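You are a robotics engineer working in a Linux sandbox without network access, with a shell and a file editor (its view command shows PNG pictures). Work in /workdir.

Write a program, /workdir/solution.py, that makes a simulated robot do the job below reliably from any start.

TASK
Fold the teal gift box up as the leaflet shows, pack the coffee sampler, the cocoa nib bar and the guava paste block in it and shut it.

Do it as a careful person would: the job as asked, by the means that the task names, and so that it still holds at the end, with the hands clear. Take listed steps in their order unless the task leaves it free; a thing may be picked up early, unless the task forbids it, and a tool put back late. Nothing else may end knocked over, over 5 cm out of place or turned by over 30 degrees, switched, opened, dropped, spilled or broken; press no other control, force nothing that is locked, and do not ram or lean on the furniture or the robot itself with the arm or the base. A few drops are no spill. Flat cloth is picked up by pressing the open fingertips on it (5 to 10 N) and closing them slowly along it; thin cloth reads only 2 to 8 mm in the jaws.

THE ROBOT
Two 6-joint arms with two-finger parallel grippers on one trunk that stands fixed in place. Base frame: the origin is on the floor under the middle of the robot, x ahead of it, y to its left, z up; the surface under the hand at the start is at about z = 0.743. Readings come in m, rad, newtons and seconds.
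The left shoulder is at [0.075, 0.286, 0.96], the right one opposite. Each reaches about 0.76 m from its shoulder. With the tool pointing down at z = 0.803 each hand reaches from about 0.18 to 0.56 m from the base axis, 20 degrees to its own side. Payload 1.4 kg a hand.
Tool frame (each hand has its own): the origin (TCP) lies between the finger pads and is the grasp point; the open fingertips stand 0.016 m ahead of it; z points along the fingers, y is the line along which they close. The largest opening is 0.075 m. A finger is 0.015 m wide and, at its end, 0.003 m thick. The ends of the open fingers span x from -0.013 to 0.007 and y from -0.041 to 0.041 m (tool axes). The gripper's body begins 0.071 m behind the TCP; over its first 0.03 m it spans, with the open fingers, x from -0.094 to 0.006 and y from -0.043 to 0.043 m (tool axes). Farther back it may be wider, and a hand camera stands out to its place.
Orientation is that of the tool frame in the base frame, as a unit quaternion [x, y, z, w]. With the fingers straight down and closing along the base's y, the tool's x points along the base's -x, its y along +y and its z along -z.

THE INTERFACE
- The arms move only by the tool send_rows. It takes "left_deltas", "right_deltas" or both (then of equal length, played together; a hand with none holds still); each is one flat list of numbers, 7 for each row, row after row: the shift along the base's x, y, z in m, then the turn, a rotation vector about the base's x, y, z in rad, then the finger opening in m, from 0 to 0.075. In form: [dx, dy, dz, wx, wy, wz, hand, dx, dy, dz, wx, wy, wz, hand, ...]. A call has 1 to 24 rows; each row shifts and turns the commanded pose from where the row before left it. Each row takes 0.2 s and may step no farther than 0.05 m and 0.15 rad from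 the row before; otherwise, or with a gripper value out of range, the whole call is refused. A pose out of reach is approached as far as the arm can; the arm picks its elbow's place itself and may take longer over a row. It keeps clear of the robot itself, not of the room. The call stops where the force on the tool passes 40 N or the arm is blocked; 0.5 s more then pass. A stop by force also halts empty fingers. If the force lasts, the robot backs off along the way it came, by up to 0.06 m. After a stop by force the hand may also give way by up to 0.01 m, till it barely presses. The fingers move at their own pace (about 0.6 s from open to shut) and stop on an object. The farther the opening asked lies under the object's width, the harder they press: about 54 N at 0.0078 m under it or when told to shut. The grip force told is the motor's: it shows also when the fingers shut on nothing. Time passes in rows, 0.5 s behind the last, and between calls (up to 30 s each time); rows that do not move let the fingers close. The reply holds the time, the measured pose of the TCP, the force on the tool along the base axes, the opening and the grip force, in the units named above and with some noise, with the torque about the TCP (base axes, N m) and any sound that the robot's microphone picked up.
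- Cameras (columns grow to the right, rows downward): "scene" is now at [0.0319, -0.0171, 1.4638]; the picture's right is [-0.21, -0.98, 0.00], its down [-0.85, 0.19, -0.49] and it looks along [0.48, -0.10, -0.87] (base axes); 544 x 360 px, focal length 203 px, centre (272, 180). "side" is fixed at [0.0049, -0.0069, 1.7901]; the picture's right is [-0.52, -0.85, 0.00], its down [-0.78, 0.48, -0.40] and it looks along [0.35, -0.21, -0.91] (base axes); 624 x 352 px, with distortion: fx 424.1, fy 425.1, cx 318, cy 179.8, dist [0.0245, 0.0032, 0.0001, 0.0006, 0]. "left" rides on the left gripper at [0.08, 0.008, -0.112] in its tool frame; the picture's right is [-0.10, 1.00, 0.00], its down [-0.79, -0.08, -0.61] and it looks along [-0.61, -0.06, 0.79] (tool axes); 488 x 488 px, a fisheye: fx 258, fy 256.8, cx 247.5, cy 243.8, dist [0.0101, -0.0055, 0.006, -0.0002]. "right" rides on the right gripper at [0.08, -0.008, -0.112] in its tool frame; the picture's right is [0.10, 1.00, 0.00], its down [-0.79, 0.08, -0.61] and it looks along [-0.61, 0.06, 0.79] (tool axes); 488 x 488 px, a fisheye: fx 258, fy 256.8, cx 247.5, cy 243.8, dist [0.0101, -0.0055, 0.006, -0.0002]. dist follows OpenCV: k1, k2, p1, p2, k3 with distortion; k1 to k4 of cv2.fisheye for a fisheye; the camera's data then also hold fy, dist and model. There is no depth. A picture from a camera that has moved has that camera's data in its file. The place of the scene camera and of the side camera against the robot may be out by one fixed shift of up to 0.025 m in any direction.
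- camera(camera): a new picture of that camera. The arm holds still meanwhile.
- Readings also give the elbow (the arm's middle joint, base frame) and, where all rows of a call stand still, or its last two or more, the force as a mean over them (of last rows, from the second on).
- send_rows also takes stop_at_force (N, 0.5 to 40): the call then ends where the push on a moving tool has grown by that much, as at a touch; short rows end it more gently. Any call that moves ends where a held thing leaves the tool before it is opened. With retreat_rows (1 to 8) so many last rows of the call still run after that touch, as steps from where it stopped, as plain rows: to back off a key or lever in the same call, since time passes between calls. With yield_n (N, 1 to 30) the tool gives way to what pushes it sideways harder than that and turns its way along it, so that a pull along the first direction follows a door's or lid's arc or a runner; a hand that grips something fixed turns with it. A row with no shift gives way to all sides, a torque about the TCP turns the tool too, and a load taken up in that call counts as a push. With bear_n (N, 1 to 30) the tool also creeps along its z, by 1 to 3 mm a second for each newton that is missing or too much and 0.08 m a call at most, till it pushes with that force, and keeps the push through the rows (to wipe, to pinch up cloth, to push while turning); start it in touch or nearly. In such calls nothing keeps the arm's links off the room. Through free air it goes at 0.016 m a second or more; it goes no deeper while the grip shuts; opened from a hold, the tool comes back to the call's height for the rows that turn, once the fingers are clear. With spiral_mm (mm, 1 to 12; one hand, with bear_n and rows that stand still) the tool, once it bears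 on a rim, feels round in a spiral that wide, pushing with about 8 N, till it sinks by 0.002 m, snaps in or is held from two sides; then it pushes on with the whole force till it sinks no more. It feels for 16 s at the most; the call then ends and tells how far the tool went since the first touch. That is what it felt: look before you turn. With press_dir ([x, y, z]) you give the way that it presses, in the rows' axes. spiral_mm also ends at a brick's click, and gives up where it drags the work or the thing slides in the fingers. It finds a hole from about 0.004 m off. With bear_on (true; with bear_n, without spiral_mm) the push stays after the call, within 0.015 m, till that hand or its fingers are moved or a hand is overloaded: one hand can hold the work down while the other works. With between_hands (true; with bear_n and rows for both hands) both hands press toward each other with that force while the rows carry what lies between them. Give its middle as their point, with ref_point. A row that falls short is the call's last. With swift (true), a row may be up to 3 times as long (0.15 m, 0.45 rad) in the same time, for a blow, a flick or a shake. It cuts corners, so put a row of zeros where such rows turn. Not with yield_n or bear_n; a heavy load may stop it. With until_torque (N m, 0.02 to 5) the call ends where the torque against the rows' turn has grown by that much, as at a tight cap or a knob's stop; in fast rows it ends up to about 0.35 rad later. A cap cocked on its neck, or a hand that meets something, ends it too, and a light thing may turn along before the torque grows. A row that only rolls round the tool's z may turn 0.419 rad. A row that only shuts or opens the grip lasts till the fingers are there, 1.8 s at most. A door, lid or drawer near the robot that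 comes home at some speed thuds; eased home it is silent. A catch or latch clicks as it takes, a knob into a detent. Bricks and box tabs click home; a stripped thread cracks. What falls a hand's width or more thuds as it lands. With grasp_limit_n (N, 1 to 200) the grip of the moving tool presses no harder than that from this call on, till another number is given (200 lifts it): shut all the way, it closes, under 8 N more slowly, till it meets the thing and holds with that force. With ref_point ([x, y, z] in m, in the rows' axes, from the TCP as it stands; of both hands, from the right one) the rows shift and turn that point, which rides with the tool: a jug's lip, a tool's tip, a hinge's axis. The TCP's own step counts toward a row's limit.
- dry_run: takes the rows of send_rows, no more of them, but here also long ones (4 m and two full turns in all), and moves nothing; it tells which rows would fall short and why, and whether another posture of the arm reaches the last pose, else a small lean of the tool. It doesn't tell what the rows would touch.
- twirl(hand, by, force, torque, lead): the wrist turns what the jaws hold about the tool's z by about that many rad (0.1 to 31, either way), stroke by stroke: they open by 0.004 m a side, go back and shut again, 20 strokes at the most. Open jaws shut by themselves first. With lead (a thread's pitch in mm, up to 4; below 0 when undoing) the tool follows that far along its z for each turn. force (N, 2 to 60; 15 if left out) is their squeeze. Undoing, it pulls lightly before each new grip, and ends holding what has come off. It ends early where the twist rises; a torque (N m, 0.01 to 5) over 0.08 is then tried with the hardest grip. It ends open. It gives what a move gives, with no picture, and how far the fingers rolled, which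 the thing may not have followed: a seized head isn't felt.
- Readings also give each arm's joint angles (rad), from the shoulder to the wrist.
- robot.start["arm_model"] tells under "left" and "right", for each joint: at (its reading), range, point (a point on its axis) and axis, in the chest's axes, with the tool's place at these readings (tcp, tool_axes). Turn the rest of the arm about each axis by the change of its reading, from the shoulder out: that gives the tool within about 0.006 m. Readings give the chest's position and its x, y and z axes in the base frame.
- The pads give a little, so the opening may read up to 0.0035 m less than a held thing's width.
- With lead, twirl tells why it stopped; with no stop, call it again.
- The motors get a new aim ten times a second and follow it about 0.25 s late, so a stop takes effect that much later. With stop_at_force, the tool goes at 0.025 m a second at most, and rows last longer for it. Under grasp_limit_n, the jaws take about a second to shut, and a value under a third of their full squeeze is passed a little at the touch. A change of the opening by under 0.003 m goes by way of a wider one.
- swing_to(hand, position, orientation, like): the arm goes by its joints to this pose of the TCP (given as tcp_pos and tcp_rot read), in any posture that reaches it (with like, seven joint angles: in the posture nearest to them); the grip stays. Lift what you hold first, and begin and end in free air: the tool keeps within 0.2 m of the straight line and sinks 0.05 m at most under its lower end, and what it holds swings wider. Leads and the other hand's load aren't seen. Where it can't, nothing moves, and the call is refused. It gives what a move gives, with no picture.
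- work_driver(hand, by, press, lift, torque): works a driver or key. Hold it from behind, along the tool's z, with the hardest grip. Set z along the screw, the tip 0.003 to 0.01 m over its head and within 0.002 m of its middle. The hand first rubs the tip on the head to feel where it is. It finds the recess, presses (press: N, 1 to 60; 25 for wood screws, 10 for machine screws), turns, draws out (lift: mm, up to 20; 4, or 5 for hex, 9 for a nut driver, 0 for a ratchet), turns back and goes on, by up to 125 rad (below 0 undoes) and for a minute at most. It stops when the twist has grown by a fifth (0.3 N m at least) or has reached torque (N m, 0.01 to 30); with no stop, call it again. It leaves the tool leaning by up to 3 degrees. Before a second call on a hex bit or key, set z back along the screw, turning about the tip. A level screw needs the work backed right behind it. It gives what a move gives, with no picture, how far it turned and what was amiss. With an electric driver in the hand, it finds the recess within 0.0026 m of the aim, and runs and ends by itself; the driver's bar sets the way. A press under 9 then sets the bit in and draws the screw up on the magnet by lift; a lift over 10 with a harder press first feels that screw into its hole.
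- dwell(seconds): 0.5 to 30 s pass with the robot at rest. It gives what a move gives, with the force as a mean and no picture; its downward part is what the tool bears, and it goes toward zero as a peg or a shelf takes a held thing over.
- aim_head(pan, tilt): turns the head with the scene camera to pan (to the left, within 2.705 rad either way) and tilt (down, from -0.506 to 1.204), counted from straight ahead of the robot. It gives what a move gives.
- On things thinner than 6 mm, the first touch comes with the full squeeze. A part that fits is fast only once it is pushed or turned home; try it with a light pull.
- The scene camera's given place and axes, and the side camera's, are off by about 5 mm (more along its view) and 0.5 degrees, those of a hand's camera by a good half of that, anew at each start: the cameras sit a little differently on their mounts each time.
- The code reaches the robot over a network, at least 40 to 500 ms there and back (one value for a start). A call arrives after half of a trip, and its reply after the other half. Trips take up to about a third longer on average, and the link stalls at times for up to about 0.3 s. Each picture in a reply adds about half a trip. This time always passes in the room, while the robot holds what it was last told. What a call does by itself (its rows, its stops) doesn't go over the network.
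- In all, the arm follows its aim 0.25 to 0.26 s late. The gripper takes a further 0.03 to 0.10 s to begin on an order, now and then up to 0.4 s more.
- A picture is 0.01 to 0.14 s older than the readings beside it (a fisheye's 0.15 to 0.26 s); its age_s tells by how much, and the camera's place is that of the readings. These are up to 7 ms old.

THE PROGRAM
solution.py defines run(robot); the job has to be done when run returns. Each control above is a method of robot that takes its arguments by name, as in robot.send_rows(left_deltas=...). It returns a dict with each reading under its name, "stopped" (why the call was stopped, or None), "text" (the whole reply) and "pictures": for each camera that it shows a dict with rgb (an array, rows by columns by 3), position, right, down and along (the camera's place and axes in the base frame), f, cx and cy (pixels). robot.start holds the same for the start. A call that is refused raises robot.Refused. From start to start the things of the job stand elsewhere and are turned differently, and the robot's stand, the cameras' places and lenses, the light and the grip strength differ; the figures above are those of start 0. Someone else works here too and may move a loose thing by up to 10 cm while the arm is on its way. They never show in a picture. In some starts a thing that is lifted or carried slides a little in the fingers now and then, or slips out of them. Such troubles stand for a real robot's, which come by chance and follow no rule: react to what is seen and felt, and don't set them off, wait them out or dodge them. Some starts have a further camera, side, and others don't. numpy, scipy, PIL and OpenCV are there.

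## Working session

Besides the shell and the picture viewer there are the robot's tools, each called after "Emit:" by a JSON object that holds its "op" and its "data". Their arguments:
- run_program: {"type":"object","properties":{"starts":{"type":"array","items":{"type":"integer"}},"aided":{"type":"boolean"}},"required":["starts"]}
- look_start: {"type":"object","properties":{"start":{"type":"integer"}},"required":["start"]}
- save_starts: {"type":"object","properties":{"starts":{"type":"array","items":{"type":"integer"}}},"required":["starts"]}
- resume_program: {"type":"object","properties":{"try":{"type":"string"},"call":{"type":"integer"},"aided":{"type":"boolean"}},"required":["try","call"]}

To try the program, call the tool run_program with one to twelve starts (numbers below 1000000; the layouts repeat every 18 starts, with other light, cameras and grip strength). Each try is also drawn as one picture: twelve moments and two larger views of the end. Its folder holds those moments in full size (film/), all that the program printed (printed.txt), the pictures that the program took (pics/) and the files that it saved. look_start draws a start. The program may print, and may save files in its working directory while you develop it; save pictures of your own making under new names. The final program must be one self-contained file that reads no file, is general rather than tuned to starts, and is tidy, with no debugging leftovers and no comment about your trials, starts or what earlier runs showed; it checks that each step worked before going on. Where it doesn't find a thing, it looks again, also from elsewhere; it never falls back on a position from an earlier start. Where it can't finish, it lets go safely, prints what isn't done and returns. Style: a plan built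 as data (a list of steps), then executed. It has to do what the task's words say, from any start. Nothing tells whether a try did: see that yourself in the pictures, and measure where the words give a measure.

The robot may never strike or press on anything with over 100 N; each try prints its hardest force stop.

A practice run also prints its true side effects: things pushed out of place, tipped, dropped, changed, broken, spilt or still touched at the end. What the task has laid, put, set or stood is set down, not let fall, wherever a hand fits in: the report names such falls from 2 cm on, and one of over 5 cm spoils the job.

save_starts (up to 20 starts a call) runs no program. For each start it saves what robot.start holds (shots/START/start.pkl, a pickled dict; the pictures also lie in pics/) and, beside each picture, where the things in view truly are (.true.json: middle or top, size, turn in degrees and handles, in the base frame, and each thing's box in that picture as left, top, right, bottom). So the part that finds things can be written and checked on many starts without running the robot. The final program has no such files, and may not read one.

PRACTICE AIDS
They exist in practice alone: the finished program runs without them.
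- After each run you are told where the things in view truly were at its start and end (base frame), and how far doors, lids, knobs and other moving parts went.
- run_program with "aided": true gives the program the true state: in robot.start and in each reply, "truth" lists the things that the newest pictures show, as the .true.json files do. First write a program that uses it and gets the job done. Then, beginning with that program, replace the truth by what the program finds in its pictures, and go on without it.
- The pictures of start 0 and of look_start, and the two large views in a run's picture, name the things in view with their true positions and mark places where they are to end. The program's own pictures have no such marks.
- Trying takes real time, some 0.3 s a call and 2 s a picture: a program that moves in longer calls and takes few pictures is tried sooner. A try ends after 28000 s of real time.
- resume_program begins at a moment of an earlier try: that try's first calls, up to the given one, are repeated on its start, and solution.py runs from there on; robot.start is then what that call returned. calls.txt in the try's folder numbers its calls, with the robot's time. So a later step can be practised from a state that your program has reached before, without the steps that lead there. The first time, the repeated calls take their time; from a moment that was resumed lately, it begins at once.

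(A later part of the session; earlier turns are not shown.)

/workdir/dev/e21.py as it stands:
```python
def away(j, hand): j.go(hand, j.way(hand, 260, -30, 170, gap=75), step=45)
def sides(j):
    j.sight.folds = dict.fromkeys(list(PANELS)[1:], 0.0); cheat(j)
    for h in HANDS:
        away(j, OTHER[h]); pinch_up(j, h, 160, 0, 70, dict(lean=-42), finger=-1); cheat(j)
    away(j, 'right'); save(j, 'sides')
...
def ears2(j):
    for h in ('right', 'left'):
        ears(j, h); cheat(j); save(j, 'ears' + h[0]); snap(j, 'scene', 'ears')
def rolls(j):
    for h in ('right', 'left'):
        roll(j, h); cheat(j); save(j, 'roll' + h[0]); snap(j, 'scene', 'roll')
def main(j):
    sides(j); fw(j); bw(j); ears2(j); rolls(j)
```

```bash
cd /workdir; ls; ls src dev; wc -l src/* dev/s1.py dev/s2.py dev/dbg.py dev/e21.py; cat src/a_core.py
```

```text
__pycache__
dev
geo.py
pics
runs
shots
solution.py
src
start0
summ.py
dev:
calib.py
cam.py
dbg.py
e1.py
e10.py
e11.py
e12.py
e13.py
e14.py
e15.py
e16.py
e17.py
e18.py
e19.py
e2.py
e20.py
e21.py
e22.py
e3.py
e4.py
e5.py
e6.py
e7.py
e8.py
e9.py
env.py
fing.py
fitk.py
flat.py
fr.py
kin.py
lg.sh
lib0.py
lib1.py
lib2.py
mk.sh
rect.py
rep.py
s1.py
s2.py
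sets.pkl
sim.sh
stub.py
t1.py
t2.py
t3.py
top.py
v.py

src:
a_core.py
b_see.py
c_job.py
d_steps.py
  245 src/a_core.py
  206 src/b_see.py
   60 src/c_job.py
   21 src/d_steps.py
   50 dev/s1.py
   53 dev/s2.py
   58 dev/dbg.py
   16 dev/e21.py
  709 total
from collections import namedtuple

import cv2
import numpy as np
from scipy.ndimage import map_coordinates
from scipy.spatial.transform import Rotation

# Lengths are in mm and the angles of poses and creases in degrees, except inside the arm model.
HANDS = ('left', 'right')
SIDE = {'left': -1, 'right': 1}
OTHER = {'left': 'right', 'right': 'left'}
TABLE = 743.0


class Trouble(Exception):
    """A step did not work out."""


# ---------------------------------------------------------------- rotations

def turn(w):
    return cv2.Rodrigues(np.asarray(w, float))[0]


def turn_of(R):
    return Rotation.from_matrix(R).as_rotvec()


def rot_x(deg):
    return turn([np.radians(deg), 0, 0])


def rot_y(deg):
    return turn([0, np.radians(deg), 0])


def rot_z(deg):
    return turn([0, 0, np.radians(deg)])


def wrap(deg):
    return (deg + 180) % 360 - 180


def sin(deg):
    return np.sin(np.radians(deg))


def cos(deg):
    return np.cos(np.radians(deg))


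# ---------------------------------------------------------------- the arms

DOWN = np.diag([-1.0, 1, -1])
FLANGE = np.array([[0, 0, 1.0], [0, 1, 0], [-1, 0, 0]])
UPPER_ARM, FOREARM, WRIST = 264.0, np.array([245.0, 0, 60]), 74.1
TCP = np.array([44, 0, 166.3])
LIMITS = np.array([[-2.58, 3.02], [-1.535, 2.059], [0.035, 3.054],
                   [-1.535, 1.535], [0.035, 3.106], [-2.059, 2.059]])
STIFFNESS = np.array([80, 80, 80, 10, 10, 10]) * 1e3      # N mm / rad
STICTION = np.array([4, 12, 9, 7, 7, 4]) * 1e-3           # rad


def arm_foot(hand):
    return np.array([60, -300 * SIDE[hand], 960.0])


def forward(hand, q):
    """The tool's place and axes, and a point and the axis of each joint."""
    s, foot = SIDE[hand], arm_foot(hand)
    R1 = turn([0, 0, s * q[0]])
    shoulder = foot + 20 * R1[:, 0]
    R2 = R1 @ turn([0, q[1], 0])
    elbow = shoulder + UPPER_ARM * R2[:, 2]
    R3 = R2 @ turn([0, q[2] - np.pi / 2, 0])
    bend = elbow + R3 @ FOREARM
    R4 = R3 @ turn([0, q[3], 0])
    wrist = bend + WRIST * R4[:, 0]
    R5 = R4 @ turn([0, 0, -s * (q[4] - np.pi / 2)])
    R = R5 @ turn([s * q[5], 0, 0]) @ FLANGE
    points = np.array([foot, shoulder, elbow, bend, wrist, wrist])
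    axes = np.array([[0, 0, s], R1[:, 1], R1[:, 1], R1[:, 1], -s * R4[:, 2], s * R5[:, 0]])
    return wrist + R @ TCP, R, points, axes


def inverse(hand, p, R):
    """Joint angles for a tool pose, and how far they are from the nearest limit."""
    s = SIDE[hand]
    wrist = p - R @ TCP - arm_foot(hand)
    bearing = np.arctan2(wrist[1], wrist[0])
    R1 = turn([0, 0, bearing])
    z = R1.T @ R[:, 2]
    swing = np.arcsin(np.clip(z[1], -1, 1))
    pitch = np.arctan2(-z[2], z[0])
    pitch += 2 * np.pi * (pitch < -1.5)
    u = np.hypot(wrist[0], wrist[1]) - 20 - WRIST * np.cos(pitch)
    v = wrist[2] + WRIST * np.sin(pitch)
    fore = np.linalg.norm(FOREARM)
    c = (u * u + v * v - UPPER_ARM ** 2 - fore ** 2) / (2 * UPPER_ARM * fore)
    e = np.arccos(np.clip(c, -1, 1))
    q2 = np.arctan2(u, v) - np.arctan2(fore * np.sin(e), UPPER_ARM + fore * np.cos(e))
    q3 = e + np.arctan2(FOREARM[2], FOREARM[0])
    rest = (R1 @ turn([0, pitch, 0]) @ turn([0, 0, swing])).T @ R @ FLANGE.T
    q = np.array([s * bearing, q2, q3, pitch - q2 - q3 + np.pi / 2, np.pi / 2 - s * swing,
                  s * np.arctan2(rest[2, 1], rest[1, 1])])
    return q, min((q - LIMITS[:, 0]).min(), (LIMITS[:, 1] - q).min(), 3 * (1 - c))


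def weight_torques(hand, q):
    """Rough torques (N m) of the arm's own weight about its joints."""
    p, R, points, axes = forward(hand, q)
    lumps = [((points[1] + points[2]) / 2, 1.0, 1), (points[2], 0.4, 1), ((points[2] + points[3]) / 2, 0.7, 2),
             (points[3], 0.4, 2), (points[4], 0.4, 3), (p - R @ [30, 0, 110], 0.7, 5)]
    return sum((np.cross(at - points, [0, 0, -9.81e-3 * kg]) * axes).sum(1) * (np.arange(6) <= last)
               for at, kg, last in lumps)


# The parts of an arm's error vector, with their usual values and spreads.
ZEROS, SAG, FOOT_SHIFT, FOOT_TILT, EYE_SHIFT, EYE_TILT = (slice(a, b) for a, b in (
    (0, 6), (6, 9), (9, 12), (12, 15), (15, 18), (18, 21)))
SCALE = 21
ARM_USUAL = np.r_[[0] * 6, [0.0015] * 3, [0] * 3, 0, -0.01, 0, [0] * 6, -0.007]
ARM_SPREAD = np.r_[[0.012] * 3, 0.035, 0.035, 0.06, [0.001] * 3, [6] * 3, [0.008] * 3, [2.5] * 3, [0.005] * 3, 0.004]


def joint_errors(errors, torques):
    return errors[ZEROS] + np.r_[0, errors[SAG] * torques[1:4], 0, 0]


def true_pose(hand, q, errors, torques):
    p, R = forward(hand, q + joint_errors(errors, torques))[:2]
    tilt, foot = turn(errors[FOOT_TILT]), arm_foot(hand)
    return tilt @ (p - foot) * (1 + errors[SCALE]) + foot + errors[FOOT_SHIFT], tilt @ R


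def joints_for(hand, p, R, errors):
    """The joint readings at which the tool truly has this pose, and their margin to the limits."""
    tilt, foot = turn(errors[FOOT_TILT]), arm_foot(hand)
    q, margin = inverse(hand, tilt.T @ (p - foot - errors[FOOT_SHIFT]) / (1 + errors[SCALE]) + foot, tilt.T @ R)
    q = q - joint_errors(errors, weight_torques(hand, q))
    return q, min(margin + 0.05, (q - LIMITS[:, 0]).min(), (LIMITS[:, 1] - q).min())


# A waypoint: the TCP's place and axes, the opening, the force to exert and its point in tool axes.
Way = namedtuple('Way', 'p R grip push point', defaults=(np.zeros(3), np.zeros(3)))


def fingertip(opening, finger):
    """A fingertip in tool axes; finger is +1 or -1 along the tool's y, or 0 for the middle."""
    return np.array([-2.5, finger * opening / 2, 16])


class Arms:
    """Moves the hands through waypoints, allowing for the arms' errors, stiction and softness."""

    def __init__(self, robot):
        self.robot = robot
        self.reply = dict(robot.start)
        self.errors = {h: ARM_USUAL for h in HANDS}
        self.sent, self.joints, self.slack, self.way = {}, {}, {}, {}
        self.trim = {h: np.zeros(3) for h in HANDS}
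        for h in HANDS:
            self.restart(h, min(self.opening(h), 75))

    def reading(self, hand):
        return (np.array(self.reply[hand + '_tcp_pos']) * 1e3,
                Rotation.from_quat(self.reply[hand + '_tcp_rot']).as_matrix())

    def opening(self, hand):
        return self.reply[hand + '_grip_width'] * 1e3

    def pose(self, hand):
        q = inverse(hand, *self.reading(hand))[0]
        return true_pose(hand, q, self.errors[hand], weight_torques(hand, q))

    def restart(self, hand, grip):
        self.sent[hand] = self.reading(hand)
        self.joints[hand] = inverse(hand, *self.sent[hand])[0]
        self.slack[hand] = np.zeros(6)
        self.way[hand] = Way(*self.pose(hand), grip)

    def reaches(self, hand, way, margin=0.03):
        return joints_for(hand, way.p, way.R, self.errors[hand])[1] > margin

    def rows(self, hand, ways):
        (p, R), rows = self.sent[hand], []
        for way in ways:
            self.trim[hand] *= np.exp(-np.linalg.norm(way.p - self.way[hand].p) / 150)
            self.way[hand] = way
            q = joints_for(hand, way.p + self.trim[hand], way.R, self.errors[hand])[0]
            self.slack[hand] = np.clip(self.slack[hand] + 10 * (q - self.joints[hand]), -STICTION, STICTION)
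            self.joints[hand] = q
            tcp, axes_now, points, axes = forward(hand, q)
            give = np.cross(axes, tcp + axes_now @ way.point - points) @ way.push / STIFFNESS
            aim = np.clip(q + self.slack[hand] + give, LIMITS[:, 0] + 0.01, LIMITS[:, 1] - 0.01)
            p_next, R_next = forward(hand, aim)[:2]
            shift, spin = p_next - p, turn_of(R_next @ R.T)
            share = min(1, 49 / (np.linalg.norm(shift) + 1e-9), 0.149 / (np.linalg.norm(spin) + 1e-9))
            rows += [*(shift * share / 1e3), *(spin * share), np.clip(way.grip, 0, 75) / 1e3]
            p, R = p + shift * share, turn(spin * share) @ R
        self.sent[hand] = (p, R)
        return [float(x) for x in rows]

    def move(self, paths, step=30, **options):
        """Plays {hand: waypoints}, the hands' n-th waypoints together."""
        dense = {h: [self.way[h]] for h in paths}
        for i in range(max(map(len, paths.values()))):
            ends = {h: (dense[h][-1], path[min(i, len(path) - 1)]) for h, path in paths.items()}
            n = 1 + int(max(max(np.linalg.norm(b.p - a.p) / step, np.linalg.norm(turn_of(b.R @ a.R.T)) / 0.11,
                                np.linalg.norm(b.push - a.push) / 8) for a, b in ends.values()))
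            for h, (a, b) in ends.items():
                spin = turn_of(b.R @ a.R.T)
                dense[h] += [Way(a.p + (b.p - a.p) * t, turn(spin * t) @ a.R, b.grip,
                                 a.push + (b.push - a.push) * t, a.point + (b.point - a.point) * t)
                             for t in np.arange(1, n + 1) / n]
        for h in paths:
            if not all(self.reaches(h, way, -0.02) for way in dense[h][1:]):
                raise Trouble(f'the {h} hand cannot reach')
        for i in range(1, len(dense[h]), 24):
            rows = {h + '_deltas': self.rows(h, dense[h][i:i + 24]) for h in paths}
            self.reply = self.robot.send_rows(**rows, **options)
            short = [h for h in paths if h + ' hand out of reach' in self.reply['text']]
            if self.reply['stopped'] or short:
                for h in HANDS if self.reply['stopped'] else short:
                    self.restart(h, self.way[h].grip)
                raise Trouble(self.reply['stopped'] or f'the {short[0]} hand fell short')

    def miss(self, hand, way):
        """From where a waypoint's fingertip is to where it should be."""
        p, R = self.pose(hand)
        return way.p + way.R @ way.point - p - R @ way.point

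    def settle(self, *hands, within=1.5):
        """Aims further until the hands have got to their last waypoints."""
        for _ in range(3):
            misses = {h: self.miss(h, self.way[h]) for h in hands}
            if max(map(np.linalg.norm, misses.values())) < within:
                break
            for h in hands:
                self.trim[h] = np.clip(self.trim[h] + misses[h], -15, 15)
            self.move({h: [self.way[h]] for h in hands})

    def wait(self, seconds):
        self.reply = self.robot.dwell(seconds=seconds)
```

```bash
cd /workdir; cat src/b_see.py src/c_job.py src/d_steps.py
```

```text
# ---------------------------------------------------------------- cameras

class View:
    """A picture with the place and axes of its camera."""

    def __init__(self, data):
        self.lens = {key: data.get(key) for key in ('f', 'fy', 'cx', 'cy', 'dist', 'model')}
        self.at = np.array(data['position']) * 1e3
        self.axes = np.array([data['right'], data['down'], data['along']], float).T
        self.rgb = cv2.GaussianBlur(np.asarray(data['rgb'], np.float32), (0, 0), 0.7)
        red, green, blue = self.rgb.transpose(2, 0, 1)
        self.teal = (np.minimum(green, blue) - red) / (red + green + blue + 30)

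    def project(self, points, at=None, axes=None):
        q = (points - (self.at if at is None else at)) @ (self.axes if axes is None else axes)
        lens = self.lens
        if lens['model'] == 'fisheye':
            r = np.hypot(q[..., 0], q[..., 1]) + 1e-9
            angle = np.arctan2(r, q[..., 2])
            bounded = np.minimum(angle, 1.6) ** 2
            xy = q[..., :2] * (angle * np.polyval([*lens['dist'][::-1], 1], bounded) / r)[..., None]
        else:
            xy = q[..., :2] / np.maximum(q[..., 2:], 1)
        return xy * [lens['f'], lens['fy'] or lens['f']] + [lens['cx'], lens['cy']]

    def sample(self, image, pixels):
        return map_coordinates(image, [pixels[..., 1], pixels[..., 0]], order=1, cval=0)


# ---------------------------------------------------------------- the blank

# The box's frame: the origin is on the table under the middle of the base, X runs to the right,
# Y towards the lid and Z up. This is the right half of the flat blank's outline.
HALF_OUTLINE = [(0, -115.5), (7, -118.5), (10, -125.3), (94, -125.3), (94, -124), (126, -122), (150, -107.5),
                (150, -67), (147, -64), (147, -62.5), (162, -62.5), (162, -58.7), (230, -56), (230, 56),
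                (162, 58.7), (162, 62.5), (147, 62.5), (147, 64), (150, 67), (150, 107.5), (126, 122), (94, 124),
                (90, 128.5), (99, 131.5), (110, 137.5), (120, 147), (128, 157), (141, 179), (141, 219),
                (86.5, 238.5), (86.5, 245), (81, 246), (81, 286), (78.5, 295), (72, 301.5), (63, 304), (0, 304)]
OUTLINE = np.array(HALF_OUTLINE + [(-x, y) for x, y in HALF_OUTLINE[-2:0:-1]], float)


def oblong(x0, x1, y0, y1):
    return [(x0, y0), (x1, y0), (x1, y1), (x0, y1)]


def make_panels():
    """Each panel's parent, a point and the axis of its crease, and its outline in the flat blank."""
    tuck = [(81, 247), (81, 286), (78.5, 295), (72, 301.5), (63, 304)]
    ear = [(96, 64), (147, 64), (150, 67), (150, 107.5), (126, 122), (96, 124)]
    wing = [(88, 128.5), (99, 131.5), (110, 137.5), (120, 147), (128, 157), (141, 179), (141, 219), (88, 238)]
    panels = {'base': (None, None, None, oblong(-97, 97, -60.5, 60.5)),
              'front': ('base', (0, -61.5), (-1, 0, 0), oblong(-94, 94, -125.3, -62.5)),
              'back': ('base', (0, 61.5), (1, 0, 0), oblong(-94, 94, 62.5, 125.6)),
              'lid': ('back', (0, 126.6), (1, 0, 0), oblong(-86.3, 86.3, 127.6, 245.1)),
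              'tuck': ('lid', (0, 246.1), (1, 0, 0), tuck + [(-x, y) for x, y in tuck[::-1]])}
    for hand, s in SIDE.items():
        for name, parent, crease, outline in (
                ('front ear', 'front', 95, [(x, -y) for x, y in ear[::-1]]), ('back ear', 'back', 95, ear),
                ('wing', 'lid', 87.2, wing), ('outer', 'base', 98.1, oblong(99, 162.2, -62.5, 62.5)),
                ('top', f'{hand} outer', 163.2, oblong(164, 169.2, -58.7, 58.7)),
                ('inner', f'{hand} top', 170, [(171, -58.7), (230, -56), (230, 56), (171, 58.7)])):
            panels[f'{hand} {name}'] = (parent, (s * crease, 0), (0, -s, 0), [(s * x, y) for x, y in outline[::s]])
    return panels


PANELS = make_panels()


def folded(folds):
    """For each panel, the turn and the shift that take its flat points (Z = 0 in the card's middle) to the box's frame."""
    frames = {'base': (np.eye(3), np.array([0, 0, 1.5]))}
    for name, (parent, crease, axis, _) in list(PANELS.items())[1:]:
        (R, t), bend = frames[parent], turn(np.radians(folds.get(name, 0)) * np.array(axis))
        frames[name] = (R @ bend, t + R @ (np.eye(3) - bend) @ [*crease, 0])
    return frames


def edge_points(polygon, step=4):
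    """Points along an anticlockwise polygon's sides, and the outward normal at each."""
    points, normals = [], []
    for a, b in zip(polygon, np.roll(polygon, -1, 0)):
        length = np.linalg.norm(b - a)
        n = int(length / step) if length >= 6 else 0
        points += [a + (b - a) * (i + 0.5) / n for i in range(n)]
        normals += [np.array([b[1] - a[1], a[0] - b[0]]) / length] * n
    return np.array(points), np.array(normals)


def frame(place):
    """Origin and axes of a frame on the table, given as x, y and turn."""
    return np.array([place[0], place[1], TABLE]), rot_z(place[2])


def search_blank(view):
    """The flat blank's rough place, from matching its shape to the table as seen from above."""
    cell, size = 6, 55
    x, y = np.meshgrid(np.arange(-200, 1000, cell), np.arange(-700, 700, cell))
    teal = view.sample(view.teal, view.project(np.stack([x, y, np.full_like(x, TABLE)], -1)))
    votes = (teal > 0.08).astype(np.float32) - (teal < -0.06)
    best = (-np.inf, None)
    for yaw in range(-180, 180, 3):
        shape = np.zeros((2 * size + 1,) * 2, np.float32)
        cv2.fillPoly(shape, [np.int32(np.round(OUTLINE @ rot_z(yaw)[:2, :2].T / cell + size))], 1)
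        shape = 2 * shape - cv2.dilate(shape, np.ones((9, 9)))
        match = cv2.matchTemplate(votes, shape, cv2.TM_CCORR) / np.abs(shape).sum()
        i, j = np.unravel_index(match.argmax(), match.shape)
        if match[i, j] > best[0]:
            best = (match[i, j], np.array([x[i + size, j + size], y[i + size, j + size], yaw], float))
    return best


def teal_edges(view, pixels, normals, reach):
    """How far along each normal the nearest change from teal to wood lies, and where there is one."""
    offsets = np.arange(-reach - 3, reach + 3.01, 0.5)
    v = view.sample(view.teal, pixels[:, None] + offsets[:, None] * normals[:, None])
    drop = np.where((v[:, :-12] > 0.07) & (v[:, 12:] < -0.05), v[:, 4:-8] - v[:, 8:-4], 0)
    k = drop.argmax(1)
    window = v[np.arange(len(k))[:, None], k[:, None] + np.arange(13)]
    share = np.clip((window - window[:, -1:]) / (window[:, :1] - window[:, -1:] + 1e-6), 0, 1)
    return offsets[k] + share[:, 1:].sum(1) * 0.5 + 0.25, drop.max(1) > 0.06


def fit_camera(view, at, axes, spread, reaches):
    """The camera's shift and tilt against the flat blank, their covariance and the count of edge points that fit."""
    points, outward = edge_points(OUTLINE)
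    points, outward = np.c_[points, np.full(len(points), 3)], np.c_[outward, np.zeros(len(points))]
    prior, change = np.linalg.inv(spread), np.zeros(6)

    def project(d, what=points):
        return view.project(what, at + d[:3], turn(d[3:]) @ axes)

    for reach in reaches:
        pixels = project(change)
        along = project(change, points + np.cross([0, 0, 1], outward)) - pixels
        normals = along[:, ::-1] * [1, -1] / (np.linalg.norm(along, axis=1)[:, None] + 1e-9)
        normals *= np.sign(((project(change, points + outward) - pixels) * normals).sum(1))[:, None]
        miss, seen = teal_edges(view, pixels, normals, reach)
        slope = np.stack([((project(change + d) - pixels) * normals).sum(1) / 1e-4 for d in np.eye(6) * 1e-4], 1)
        miss, slope, step = miss[seen], slope[seen], np.zeros(6)
        for _ in range(6):
            weight = 0.4 / (1 + ((miss - slope @ step) / max(reach / 4, 0.6)) ** 2) ** 2
            information = slope.T @ (slope * weight[:, None]) + prior
            step = np.linalg.solve(information, slope.T @ (weight * miss) - prior @ change)
        change = change + step
    good = np.abs(miss - slope @ step) < 1
    return change, np.linalg.inv(information), good.sum(), good.mean() if len(good) else 0


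class Sight:
    """Keeps the box's place and the errors of the arms and cameras, as one Kalman filter."""

    PART = {'box': slice(0, 3), 'scene': slice(3, 9), 'left': slice(9, 31), 'right': slice(31, 53)}
    JITTER = np.diag([1.0] * 3 + [0.004] * 3) ** 2

    def __init__(self, arms):
        self.arms = arms
        self.state = np.r_[np.zeros(9), ARM_USUAL, ARM_USUAL]
        self.spread = np.diag(np.r_[1, 1, 1, [13] * 3, [0.008] * 3, ARM_SPREAD, ARM_SPREAD]) ** 2
        self.place = self.state[self.PART['box']]
        self.folds = dict.fromkeys(list(PANELS)[1:], 0.0)
        arms.errors = {h: self.state[self.PART[h]] for h in HANDS}

    def take(self, camera):
        """A new view, and a function that gives its camera's true pose for a state."""
        view = View(self.arms.robot.camera(camera=camera)['pictures'][camera])
        at, axes, part = view.at, view.axes, self.PART[camera]
        if camera == 'scene':
            def pose(state):
                return at + state[part][:3], turn(state[part][3:]) @ axes
        else:
            p, R = self.arms.reading(camera)
            q = inverse(camera, p, R)[0]
            torques = weight_torques(camera, q)

            def pose(state):
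                e = state[part]
                p_true, R_true = true_pose(camera, q, e, torques)
                return p_true + R_true @ (R.T @ (at - p) + e[EYE_SHIFT]), R_true @ turn(e[EYE_TILT]) @ R.T @ axes
        view.at, view.axes = pose(self.state)
        return view, pose

    def box_moved(self, mm, deg):
        self.spread[:3] = self.spread[:, :3] = 0
        self.spread[:3, :3] = np.diag([mm, mm, deg]) ** 2

    def learn(self, view, pose):
        """Improves the state from a view of the flat blank. False if the view doesn't fit."""
        def in_box(state):
            (origin, B), (at, axes) = frame(state[:3]), pose(state)
            return B.T @ (at - origin), B.T @ axes

        at, axes = in_box(self.state)
        nudged = [in_box(self.state + d) for d in np.eye(len(self.state)) * 1e-4]
        H = np.array([np.r_[p - at, turn_of(R @ axes.T)] for p, R in nudged]).T / 1e-4
        expected = H @ self.spread @ H.T + self.JITTER
        change, left, count, share = fit_camera(view, at, axes, expected, (35, 25, 15, 8, 5, 3, 3))
        gain = self.spread @ H.T @ np.linalg.inv(expected)
        self.note = (count, round(share, 2), change[:3].round(1), np.degrees(change[3:]).round(1))
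        if count < 40 or share < 0.6:
            return False
        self.state += gain @ change
        self.spread -= gain @ (expected - left) @ gain.T
        view.at, view.axes = pose(self.state)
        return True


# ---------------------------------------------------------------- the job

class Job:
    def __init__(self, robot):
        self.robot = robot
        self.arms = Arms(robot)
        self.sight = Sight(self.arms)

    def way(self, hand, X, Y, Z, lean=0, roll=0, nod=0, yaw=0, gap=0, finger=0, push=(0, 0, 0), grip=None,
            place=None, floor=0):
        """A waypoint for a fingertip in the box's frame, with X counted towards the hand's own side.

        At roll 0 the fingers close along X, at roll 90 along Y; finger +1 is the outer or the far one.
        With lean the wrist goes to the hand's own side, with nod away from the lid.
        """
        s = SIDE[hand]
        origin, B = frame(self.sight.place if place is None else place)
        R = B @ rot_z(s * yaw) @ rot_x(nod) @ rot_y(s * lean) @ rot_z(90 + s * roll) @ DOWN
        point = fingertip(gap, -s * finger)
        p = origin + B @ [s * X, Y, Z] - R @ point
        lowest = p[2] + R[2] @ fingertip(0, 0) - np.abs(R[2, :2]) @ [6.5, gap / 2 + 2]
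        p[2] += max(TABLE + floor - lowest, 0)
        return Way(p, R, gap if grip is None else grip, B @ np.multiply(push, [s, 1, 1]), point)

    def behind(self, hand, panel, spot, folds, force=0, off=4.5, **how):
        """A waypoint for a fingertip on the outer face of a panel, at a spot of the flat blank, pushing it."""
        mirror = np.array([SIDE[hand], 1, 1])
        R, t = folded({**self.sight.folds, **folds})[panel]
        return self.way(hand, *(mirror * (R @ (mirror * [*spot, -off]) + t)), push=mirror * R[:, 2] * force, **how)

    def tip(self, hand, finger=0):
        """Where a fingertip is, in the terms of way()."""
        s = SIDE[hand]
        (origin, B), (p, R) = frame(self.sight.place), self.arms.pose(hand)
        return B.T @ (p + R @ fingertip(self.arms.opening(hand), -s * finger) - origin) * [s, 1, 1]

    def go(self, hand, *ways, **options):
        return self.arms.move({hand: ways}, **options)

    def both(self, *specs, **options):
        """Both hands through mirrored waypoints."""
        return self.arms.move({h: [self.way(h, *at, **how) for at, how in specs] for h in HANDS}, **options)

    def park(self):
        self.both(((290, 0, 200), dict(gap=75, place=(300, 0, -90))), step=45)

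    def find_blank(self):
        self.robot.aim_head(pan=0, tilt=1.05)
        view, pose = self.sight.take('scene')
        match, self.sight.place[:] = search_blank(view)
        self.sight.box_moved(25, 4)
        self.sight.learn(view, pose)

    def calibrate(self, specs, place=None):
        for at, how in specs:
            self.both((at, dict(gap=75, place=place, **how)), step=45)
            for h in HANDS:
                self.sight.learn(*self.sight.take(h))


def pinch_up(job, hand, X, Y, span, rise, hold=0, **how):
    """Starts a flat flap: one fingertip holds the card behind the crease, the other takes the flap's edge along."""
    def at(Z, press=0, share=0, gap=75, grip=75):
        tilt = {key: -np.sign(value) * 2.3 * (share == 0) + value * share for key, value in rise.items()}
        return job.way(hand, X, Y, Z, gap=gap, grip=grip, push=(0, 0, -press), floor=-9, **how, **tilt)

    job.go(hand, at(90), at(20))
    job.go(hand, at(9), step=10)
    job.arms.settle(hand)
    job.go(hand, at(-1), at(-1), at(3, 22), step=10)
    rep(job, 'land', hand, how['finger'])  #D
    job.go(hand, at(3, 22, 0, span, 0), at(3, 22, 0, span, 0), grasp_limit_n=15)
    rep(job, 'shut', hand, how['finger'])  #D
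    job.go(hand, at(3, 22, 1, span, 0))
    rep(job, 'risen', hand, how['finger'])  #D
    if hold:
        job.arms.wait(hold)
    job.go(hand, at(4, 5, 1, span), at(6, 0, 0.9), at(12, 0, 0.5), at(50, 0, 0.3))
    rep(job, 'rest', hand, how['finger'])  #D
```

```bash
cd /workdir/dev; cat s1.py s2.py e21.py dbg.py mk.sh lg.sh sim.sh
```

```text
def ear_pinch(job, end, left):
    """Raises a wall by its right ear, gripped by the edges. Returns the way out."""
    def pinch(Z, press=0, nod=-4, gap=75, grip=75):
        return job.way('right', 118, end * 53.5, Z, roll=90, nod=end * nod, finger=-end, gap=gap, grip=grip, push=(0, 0, -press), floor=-9)
    rise = next(n for n in range(50, 0, -2) if job.arms.reaches('right', pinch(3, 0, n, 62), 0.15)); log('rise', rise)
    job.arms.move({'right': [pinch(90), pinch(20)], 'left': [left]})
    job.go('right', pinch(9), step=10); job.arms.settle('right')
    job.go('right', pinch(0), pinch(0), pinch(3, 22), step=10); rep(job, 'land', 'right', -end)
    job.go('right', *[pinch(3, 22, -4, 70, 0)] * 2, grasp_limit_n=15); rep(job, 'shut', 'right', -end)
    job.go('right', pinch(3, 20, 10, 66, 0), pinch(3, 11, 30, 62, 0), pinch(3, 8, rise, 62, 0)); rep(job, 'risen', 'right', -end)
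    return rise, [pinch(4, 4, rise, 62), pinch(6, 0, rise), job.way('right', 135, end * 25, 40 + 30 * (end > 0), roll=90, nod=end * (rise - 15), finger=-end, gap=75), job.way('right', 230, 0, 130, roll=90, lean=20, gap=75)]

def front_wall(job, top=149):
    hand = 'left'; place = np.array([job.sight.place[0], 0, -90]); near = np.array([min(place[0], 330), 0, -90])
    def at(a, gap=0, r=35, out=0, press=0, place=None):
        return job.way(hand, 55 + max(r - 60, 0) * 0.3, -61.5 - r * cos(a) - out * sin(a), 1.5 + r * sin(a) - out * cos(a), lean=42, roll=90, nod=90 - a, grip=gap, push=(0, 0, -press), place=place)
    a0 = np.interp(place[0], [300, 330, 365], [80, 72, 63])
    rise, leave = ear_pinch(job, -1, at(90, 75, 110, 25)); out = np.clip(64 * sin(a0 - rise) - 16, 0, 20)
    job.go(hand, at(a0 + 5, 75, 80, out + 10), at(a0, 75, 35, out), step=20); job.arms.settle(hand); rep(job, 'in', hand)
    job.go(hand, at(a0, 50, 35, out), at(a0, 25, 35, out * 0.6), at(a0, 0, 35), at(a0, 0, 35), grasp_limit_n=200); rep(job, 'grip', hand)
    job.go('right', *leave); rep(job, 'let go', hand)
    job.go(hand, at(90, r=46), at(90, r=46, place=near), step=15); job.sight.place[:] = near; job.arms.settle(hand); rep(job, '90', hand)
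    job.go(hand, at(90, r=32), at(90, r=32), step=5); rep(job, 'down', hand); r = np.clip(job.tip(hand)[2] - 1, 30, 46); job.arms.trim[hand][:] = 0
    job.go(hand, *[at(a, r=r, press=(a - 90) / 30) for a in (105, 120, 135, top)]); rep(job, 'over', hand)
    job.arms.wait(10)
    job.go(hand, *[at(a, r=r) for a in (135, 120, 105, 88)]); rep(job, 'back', hand)
    job.go(hand, at(88, r=r + 7), at(88, r=r + 7, place=place), step=15); job.sight.place[:] = place; job.arms.settle(hand); job.go(hand, at(88, r=r)); rep(job, 'placed', hand)
    job.go(hand, *[at(88, 45, r)] * 3, at(88, 45, 110)); rep(job, 'rest', hand)

def back_wall(job, top=149):
    over = np.array([400, 0, -90]); start = 62
    def grip(hand, angle, gap=0, back=0, press=0, out=0, place=None, up=0):
        r = 43 + up + max(back - 50, 0) * 0.5
        return job.way(hand, 133 + back, 61.5 + r * cos(angle) + out * sin(angle), 1.5 + r * sin(angle) - out * cos(angle) + np.interp(angle, [70, 90], [0, 1]),
                       lean=52, roll=90, nod=angle - 90, grip=gap, push=(0, 0, -press), place=place)
    job.go('left', job.way('left', 200, -20, 150, lean=40, roll=90, gap=75))
    rise, leave = ear_pinch(job, 1, grip('left', start + 10, 75, 110))
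    job.go('left', grip('left', start, 75, 45), grip('left', start, 75), step=15); rep(job, 'in', 'left')
    job.go('left', *[grip('left', start)] * 2, grasp_limit_n=200); rep(job, 'grip', 'left')
    job.go('right', *leave); rep(job, 'let go', 'left')
    job.arms.move({'left': [grip('left', 88)], 'right': [grip('right', 88, 75, 110)]}); rep(job, '88', 'left')
    job.go('right', grip('right', 88, 75), step=15)
    job.go('right', *[grip('right', 88)] * 2, grasp_limit_n=200); rep(job, 'both', 'right'); save(job, 'both')
    job.go('left', *[grip('left', 88, 25)] * 3); job.go('left', *[grip('left', 88)] * 2); rep(job, 'regrip', 'left')
    job.arms.move({h: [grip(h, 88, up=3), grip(h, 88, up=3, place=over)] for h in HANDS}, step=15); job.sight.place[:] = over; rep(job, 'moved', 'right')
    job.arms.move({h: [grip(h, a, press=(a - 88) / 30) for a in (105, 120, 135, top)] for h in HANDS}); rep(job, 'over', 'right')
    job.arms.wait(10)
    job.arms.move({h: [grip(h, b) for b in (130, 115, 100, 86)] for h in HANDS}); rep(job, 'back', 'right')
    job.arms.move({h: [grip(h, 86, 50)] * 3 + [grip(h, 86, 50, 70)] for h in HANDS}); rep(job, 'rest', 'right')

def ramp(x, xs, **lists):
    return {key: np.interp(x, xs, ys) for key, ys in lists.items()}

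def holder(job, hand, X, Y, force, lean=40, nod=0):
    def at(Z, press=0, floor=3):
        return job.way(hand, X + max(Z, 0) * 0.3, Y - max(Z, 0) * sin(nod), Z, lean=lean, roll=90, nod=nod, floor=floor, push=(0, 0, -press))
    return [at(110), at(20)], [at(-9, 0, -1), at(-9, 0, -1), at(0, force)], [at(0), at(30), at(110)]

def ear(job, hand, end, top=95):
    name = f"{hand} {'front' if end < 0 else 'back'} ear"
    how = dict(lean=44, roll=80, nod=10) if end < 0 else dict(lean=50, roll=0, nod=8)
    def at(a, r=42, h=20, force=None, off=6 if end < 0 else 9):
        return job.behind(hand, name, (95 + r, end * (61.5 + h)), {name: a}, max(a, 0) / 70 if force is None else force, off, **how)
    job.go(hand, job.way(hand, 220, end * 60, 100, **how), at(-15, 85, 25, 0), at(-18, force=0))
    for a in (30, 60, top):
        job.go(hand, at(a - 15), at(a), step=10); rep(job, f'{end}:{a}', hand)
    job.arms.wait(4)
    job.go(hand, at(70, force=0), at(50, force=0), job.way(hand, 190, end * 30, 70, **how), step=15); rep(job, 'rest', hand)

def both_ears(job, hand):
    def at(X, gap, Z=14, force=0):
        return job.way(hand, X, 0, Z, lean=42, roll=90, nod=4, gap=gap, push=(-force, 0, 0))
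    job.go(hand, at(190, 60, 70), at(155, 60, 22))
    for X, gap in ((125, 56), (110, 40), (95, 32), (75, 40), (62, 56), (58, 75)):
        job.go(hand, at(X, gap, force=2), at(X, gap, force=2), step=10); rep(job, f'X{X}', hand)
    job.arms.settle(hand); job.arms.wait(10)
    job.go(hand, at(58, 40), at(58, 10), at(58, 10, 30), at(70, 10, 75), at(150, 10, 100), step=10); rep(job, 'rest2', hand)

def ears(job, hand):
    come, press, leave = holder(job, OTHER[hand], 45, 0, 12, lean=32, nod=10)
    job.go(OTHER[hand], *come); job.go(OTHER[hand], *press, step=10)
    ear(job, hand, 1); ear(job, hand, -1); both_ears(job, hand)
    job.go(OTHER[hand], *leave)

def roll(job, hand, pause=None):
    come, press, leave = holder(job, OTHER[hand], 45, 0, 12, lean=32)
    T = range(8)
    def at(t, spot=212, force=None, off=4):
        outer, bend = np.interp(t, T, [0, 25, 55, 85, 90, 90, 90, 90]), np.interp(t, T, [0, 32, 50, 70, 100, 130, 155, 175])
        folds = {f'{hand} outer': outer, f'{hand} top': bend / 2, f'{hand} inner': bend / 2}
        how = ramp(t, T, nod=[12, 20, 25, 25, 25, 25, 25, 25], lean=[56, 50, 32, 12, 3, 0, 0, 0], gap=[0, 0, 0, 0, 62, 52, 34, 18], force=[0, 1, 1.5, 2, 2.5, 2, 1, 0])
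        if force is not None: how['force'] = force
        return job.behind(hand, f'{hand} inner', (spot, -5), folds, off=off, finger=-1, floor=5, **how)
    job.arms.move({hand: [at(0, 255, off=-90), at(0, 250, off=-20)], OTHER[hand]: come}); job.go(OTHER[hand], *press, step=10)
    job.go(hand, at(0, 245, off=-3), at(0, off=-3), step=10); rep(job, 'under', hand, -1)
    for t in range(1, 8):
        job.go(hand, at(t - 0.5), at(t), step=10); rep(job, f'roll{t}', hand, -1)
        if pause: pause(t)
    w = job.way(hand, 94.5, -5, 22, nod=25, grip=0)
    job.go(hand, w, w, w, grasp_limit_n=200); rep(job, 'click', hand, -1)
    job.go(hand, *[w._replace(grip=30)] * 3, job.way(hand, 94.5, -40, 100, nod=25, grip=30)); rep(job, 'rest', hand, -1)
    job.go(OTHER[hand], *leave)
def away(j, hand): j.go(hand, j.way(hand, 260, -30, 170, gap=75), step=45)
def sides(j):
    j.sight.folds = dict.fromkeys(list(PANELS)[1:], 0.0); cheat(j)
    for h in HANDS:
        away(j, OTHER[h]); pinch_up(j, h, 160, 0, 70, dict(lean=-42), finger=-1); cheat(j)
    away(j, 'right'); save(j, 'sides')
def fw(j): front_wall(j); j.sight.folds['front'] = 85; cheat(j); save(j, 'fw'); snap(j, 'scene', 'fw')
def bw(j): back_wall(j); j.sight.folds['back'] = 83; cheat(j); save(j, 'bw')
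def ears2(j):
    for h in ('right', 'left'):
        ears(j, h); cheat(j); save(j, 'ears' + h[0]); snap(j, 'scene', 'ears')
def rolls(j):
    for h in ('right', 'left'):
        roll(j, h); cheat(j); save(j, 'roll' + h[0]); snap(j, 'scene', 'roll')
def main(j):
    sides(j); fw(j); bw(j); ears2(j); rolls(j)


import pickle, base64, zlib, traceback
np.set_printoptions(precision=1, suppress=True, linewidth=220)
_LOG = []
def log(*a):
    if not _LOG: _LOG.append(open('log.txt', 'w'))
    _LOG[0].write(' '.join(str(x) for x in a) + '\n'); _LOG[0].flush()
class Spy:
    def __init__(s, robot, n0=0):
        s.rb = robot; s.start = robot.start; s.Refused = robot.Refused; s.last = dict(robot.start); s.n = n0; s.k = 0; s.tag = ''; s.job = None; s.rec = []
    def __getattr__(s, name):
        def call(**k):
            s.n += 1
            r = getattr(s.rb, name)(**k); s.last = {**s.last, **r}
            if name == 'camera':
                s.k += 1; c = k['camera']; d = dict(s.last); d['pictures'] = {c: r['pictures'][c]}
                if s.job: d['state'] = s.job.sight.state.copy(); d['spread'] = s.job.sight.spread.copy(); d['folds'] = dict(getattr(s.job.sight, 'folds', {}))
                pickle.dump(d, open(f'shot{s.k:03d}_{s.tag}_{c}.pkl', 'wb'))
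            else:
                note = [l[:110] for l in r['text'].split('\n') if l and not l.startswith(('time', 'left_', 'right_', 'chest', 'head', 'left joints', 'right joints', 'stops so far'))]
                if note: log(f"  !{s.n} t={s.last['time']:.0f}", *note)
            return r
        return call
def truth(j): return {t['name'].replace('teal gift box ', ''): t for t in j.robot.last.get('truth') or []}
def true_place(j):
    b = truth(j).get('teal gift box'); return b and np.array([b['centre'][0] * 1e3, b['centre'][1] * 1e3, b['yaw']])
def rep(j, tag='', hand=None, finger=0):
    T = truth(j); b = T.get('teal gift box'); sh = lambda n: ''.join(w[0] for w in n.split()).upper() if ' ' in n else n
    pos = f"{hand[0]}{j.tip(hand, finger).round().astype(int)} g{j.arms.opening(hand):.0f} F{(frame(j.sight.place)[1].T @ j.robot.last[hand + '_force']).round().astype(int)}" if hand else ''
    log(f"{j.robot.n} {tag}", pos, b and f"box{true_place(j).astype(int)}" + (f" tilt{b['tilt']} z{b['centre'][2]}" if b['tilt'] else ''), ' '.join(f"{sh(n)}={t['now']:.0f}" for n, t in sorted(T.items()) if 'now' in t and abs(t['now']) > 1.5))
def gauge(j): j.gauge = j.sight.place - true_place(j); log('gauge', j.gauge)
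def cheat(j):
    if true_place(j) is not None: j.sight.place[:] = true_place(j) + j.gauge
def snap(j, cam, tag): j.robot.tag = tag; j.robot.camera(camera=cam); j.robot.tag = ''
def save(j, name):
    a = j.arms; d = {k: v for k, v in j.__dict__.items() if k not in ('robot', 'arms', 'sight')}
    e = {k: v for k, v in j.sight.__dict__.items() if k not in ('arms', 'place')}
    st = dict(n=j.robot.n, job=d, sight=e, sent=a.sent, joints=a.joints, slack=a.slack, way={h: tuple(w) for h, w in a.way.items()}, reply={k: v for k, v in j.robot.last.items() if k != 'pictures'})
    pickle.dump(st, open(f'state_{name}.pkl', 'wb')); log(f'== state {name} at call {j.robot.n} t={j.robot.last["time"]:.0f}')
STATE = None
def begin(robot):
    spy = Spy(robot)
    st = STATE and pickle.loads(zlib.decompress(base64.b64decode(STATE)))
    if st: spy.start = {**st['reply'], **robot.start}; spy.last = dict(spy.start); spy.n = st['n']
    j = Job(spy); spy.job = j
    if st:
        j.__dict__.update(st['job']); j.sight.state[:] = st['sight'].pop('state'); j.sight.__dict__.update(st['sight']); a = j.arms
        a.sent, a.joints, a.slack, a.way = st['sent'], st['joints'], st['slack'], {h: Way(*w) for h, w in st['way'].items()}
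    return j
def run(robot):
    j = begin(robot)
    try: main(j)
    except Exception as e:
        log('EXC', repr(e)[:150], [f'{f.name}:{f.lineno}' for f in traceback.extract_tb(e.__traceback__)][1:])
        for h in HANDS: rep(j, 'exc', h, -1); log('   other finger', j.tip(h, 1)); snap(j, h, 'exc')
        snap(j, 'scene', 'exc')
    log('end t=', j.robot.last['time'])
#!/bin/bash
# mk.sh exp.py [RUN STATE]
cd /workdir/dev; cat ../src/[a-e]_*.py dbg.py s1.py s2.py $1 > ../solution.py
[ -n "$2" ] && python3 -c "
import base64,zlib,glob,pickle
b=open(glob.glob('/workdir/runs/$2*/state_$3.pkl')[0],'rb').read(); print('call',pickle.loads(b)['n'])
open('../solution.py','a').write('\nSTATE=%r\n'%base64.b64encode(zlib.compress(b)))"
python3 -m py_compile ../solution.py
#!/bin/bash
d=$(ls -d /workdir/runs/* | tail -1); cut -c1-${1:-220} $d/log.txt
#!/bin/bash
python3 rep.py | sed -E 's/ ?LIW=1[123] LWT=1[123]//; s/ ?[lr]F.:base=[0-9]+//g; s/ F\[[^]]*\]//' | grep -v '^ *$'
```

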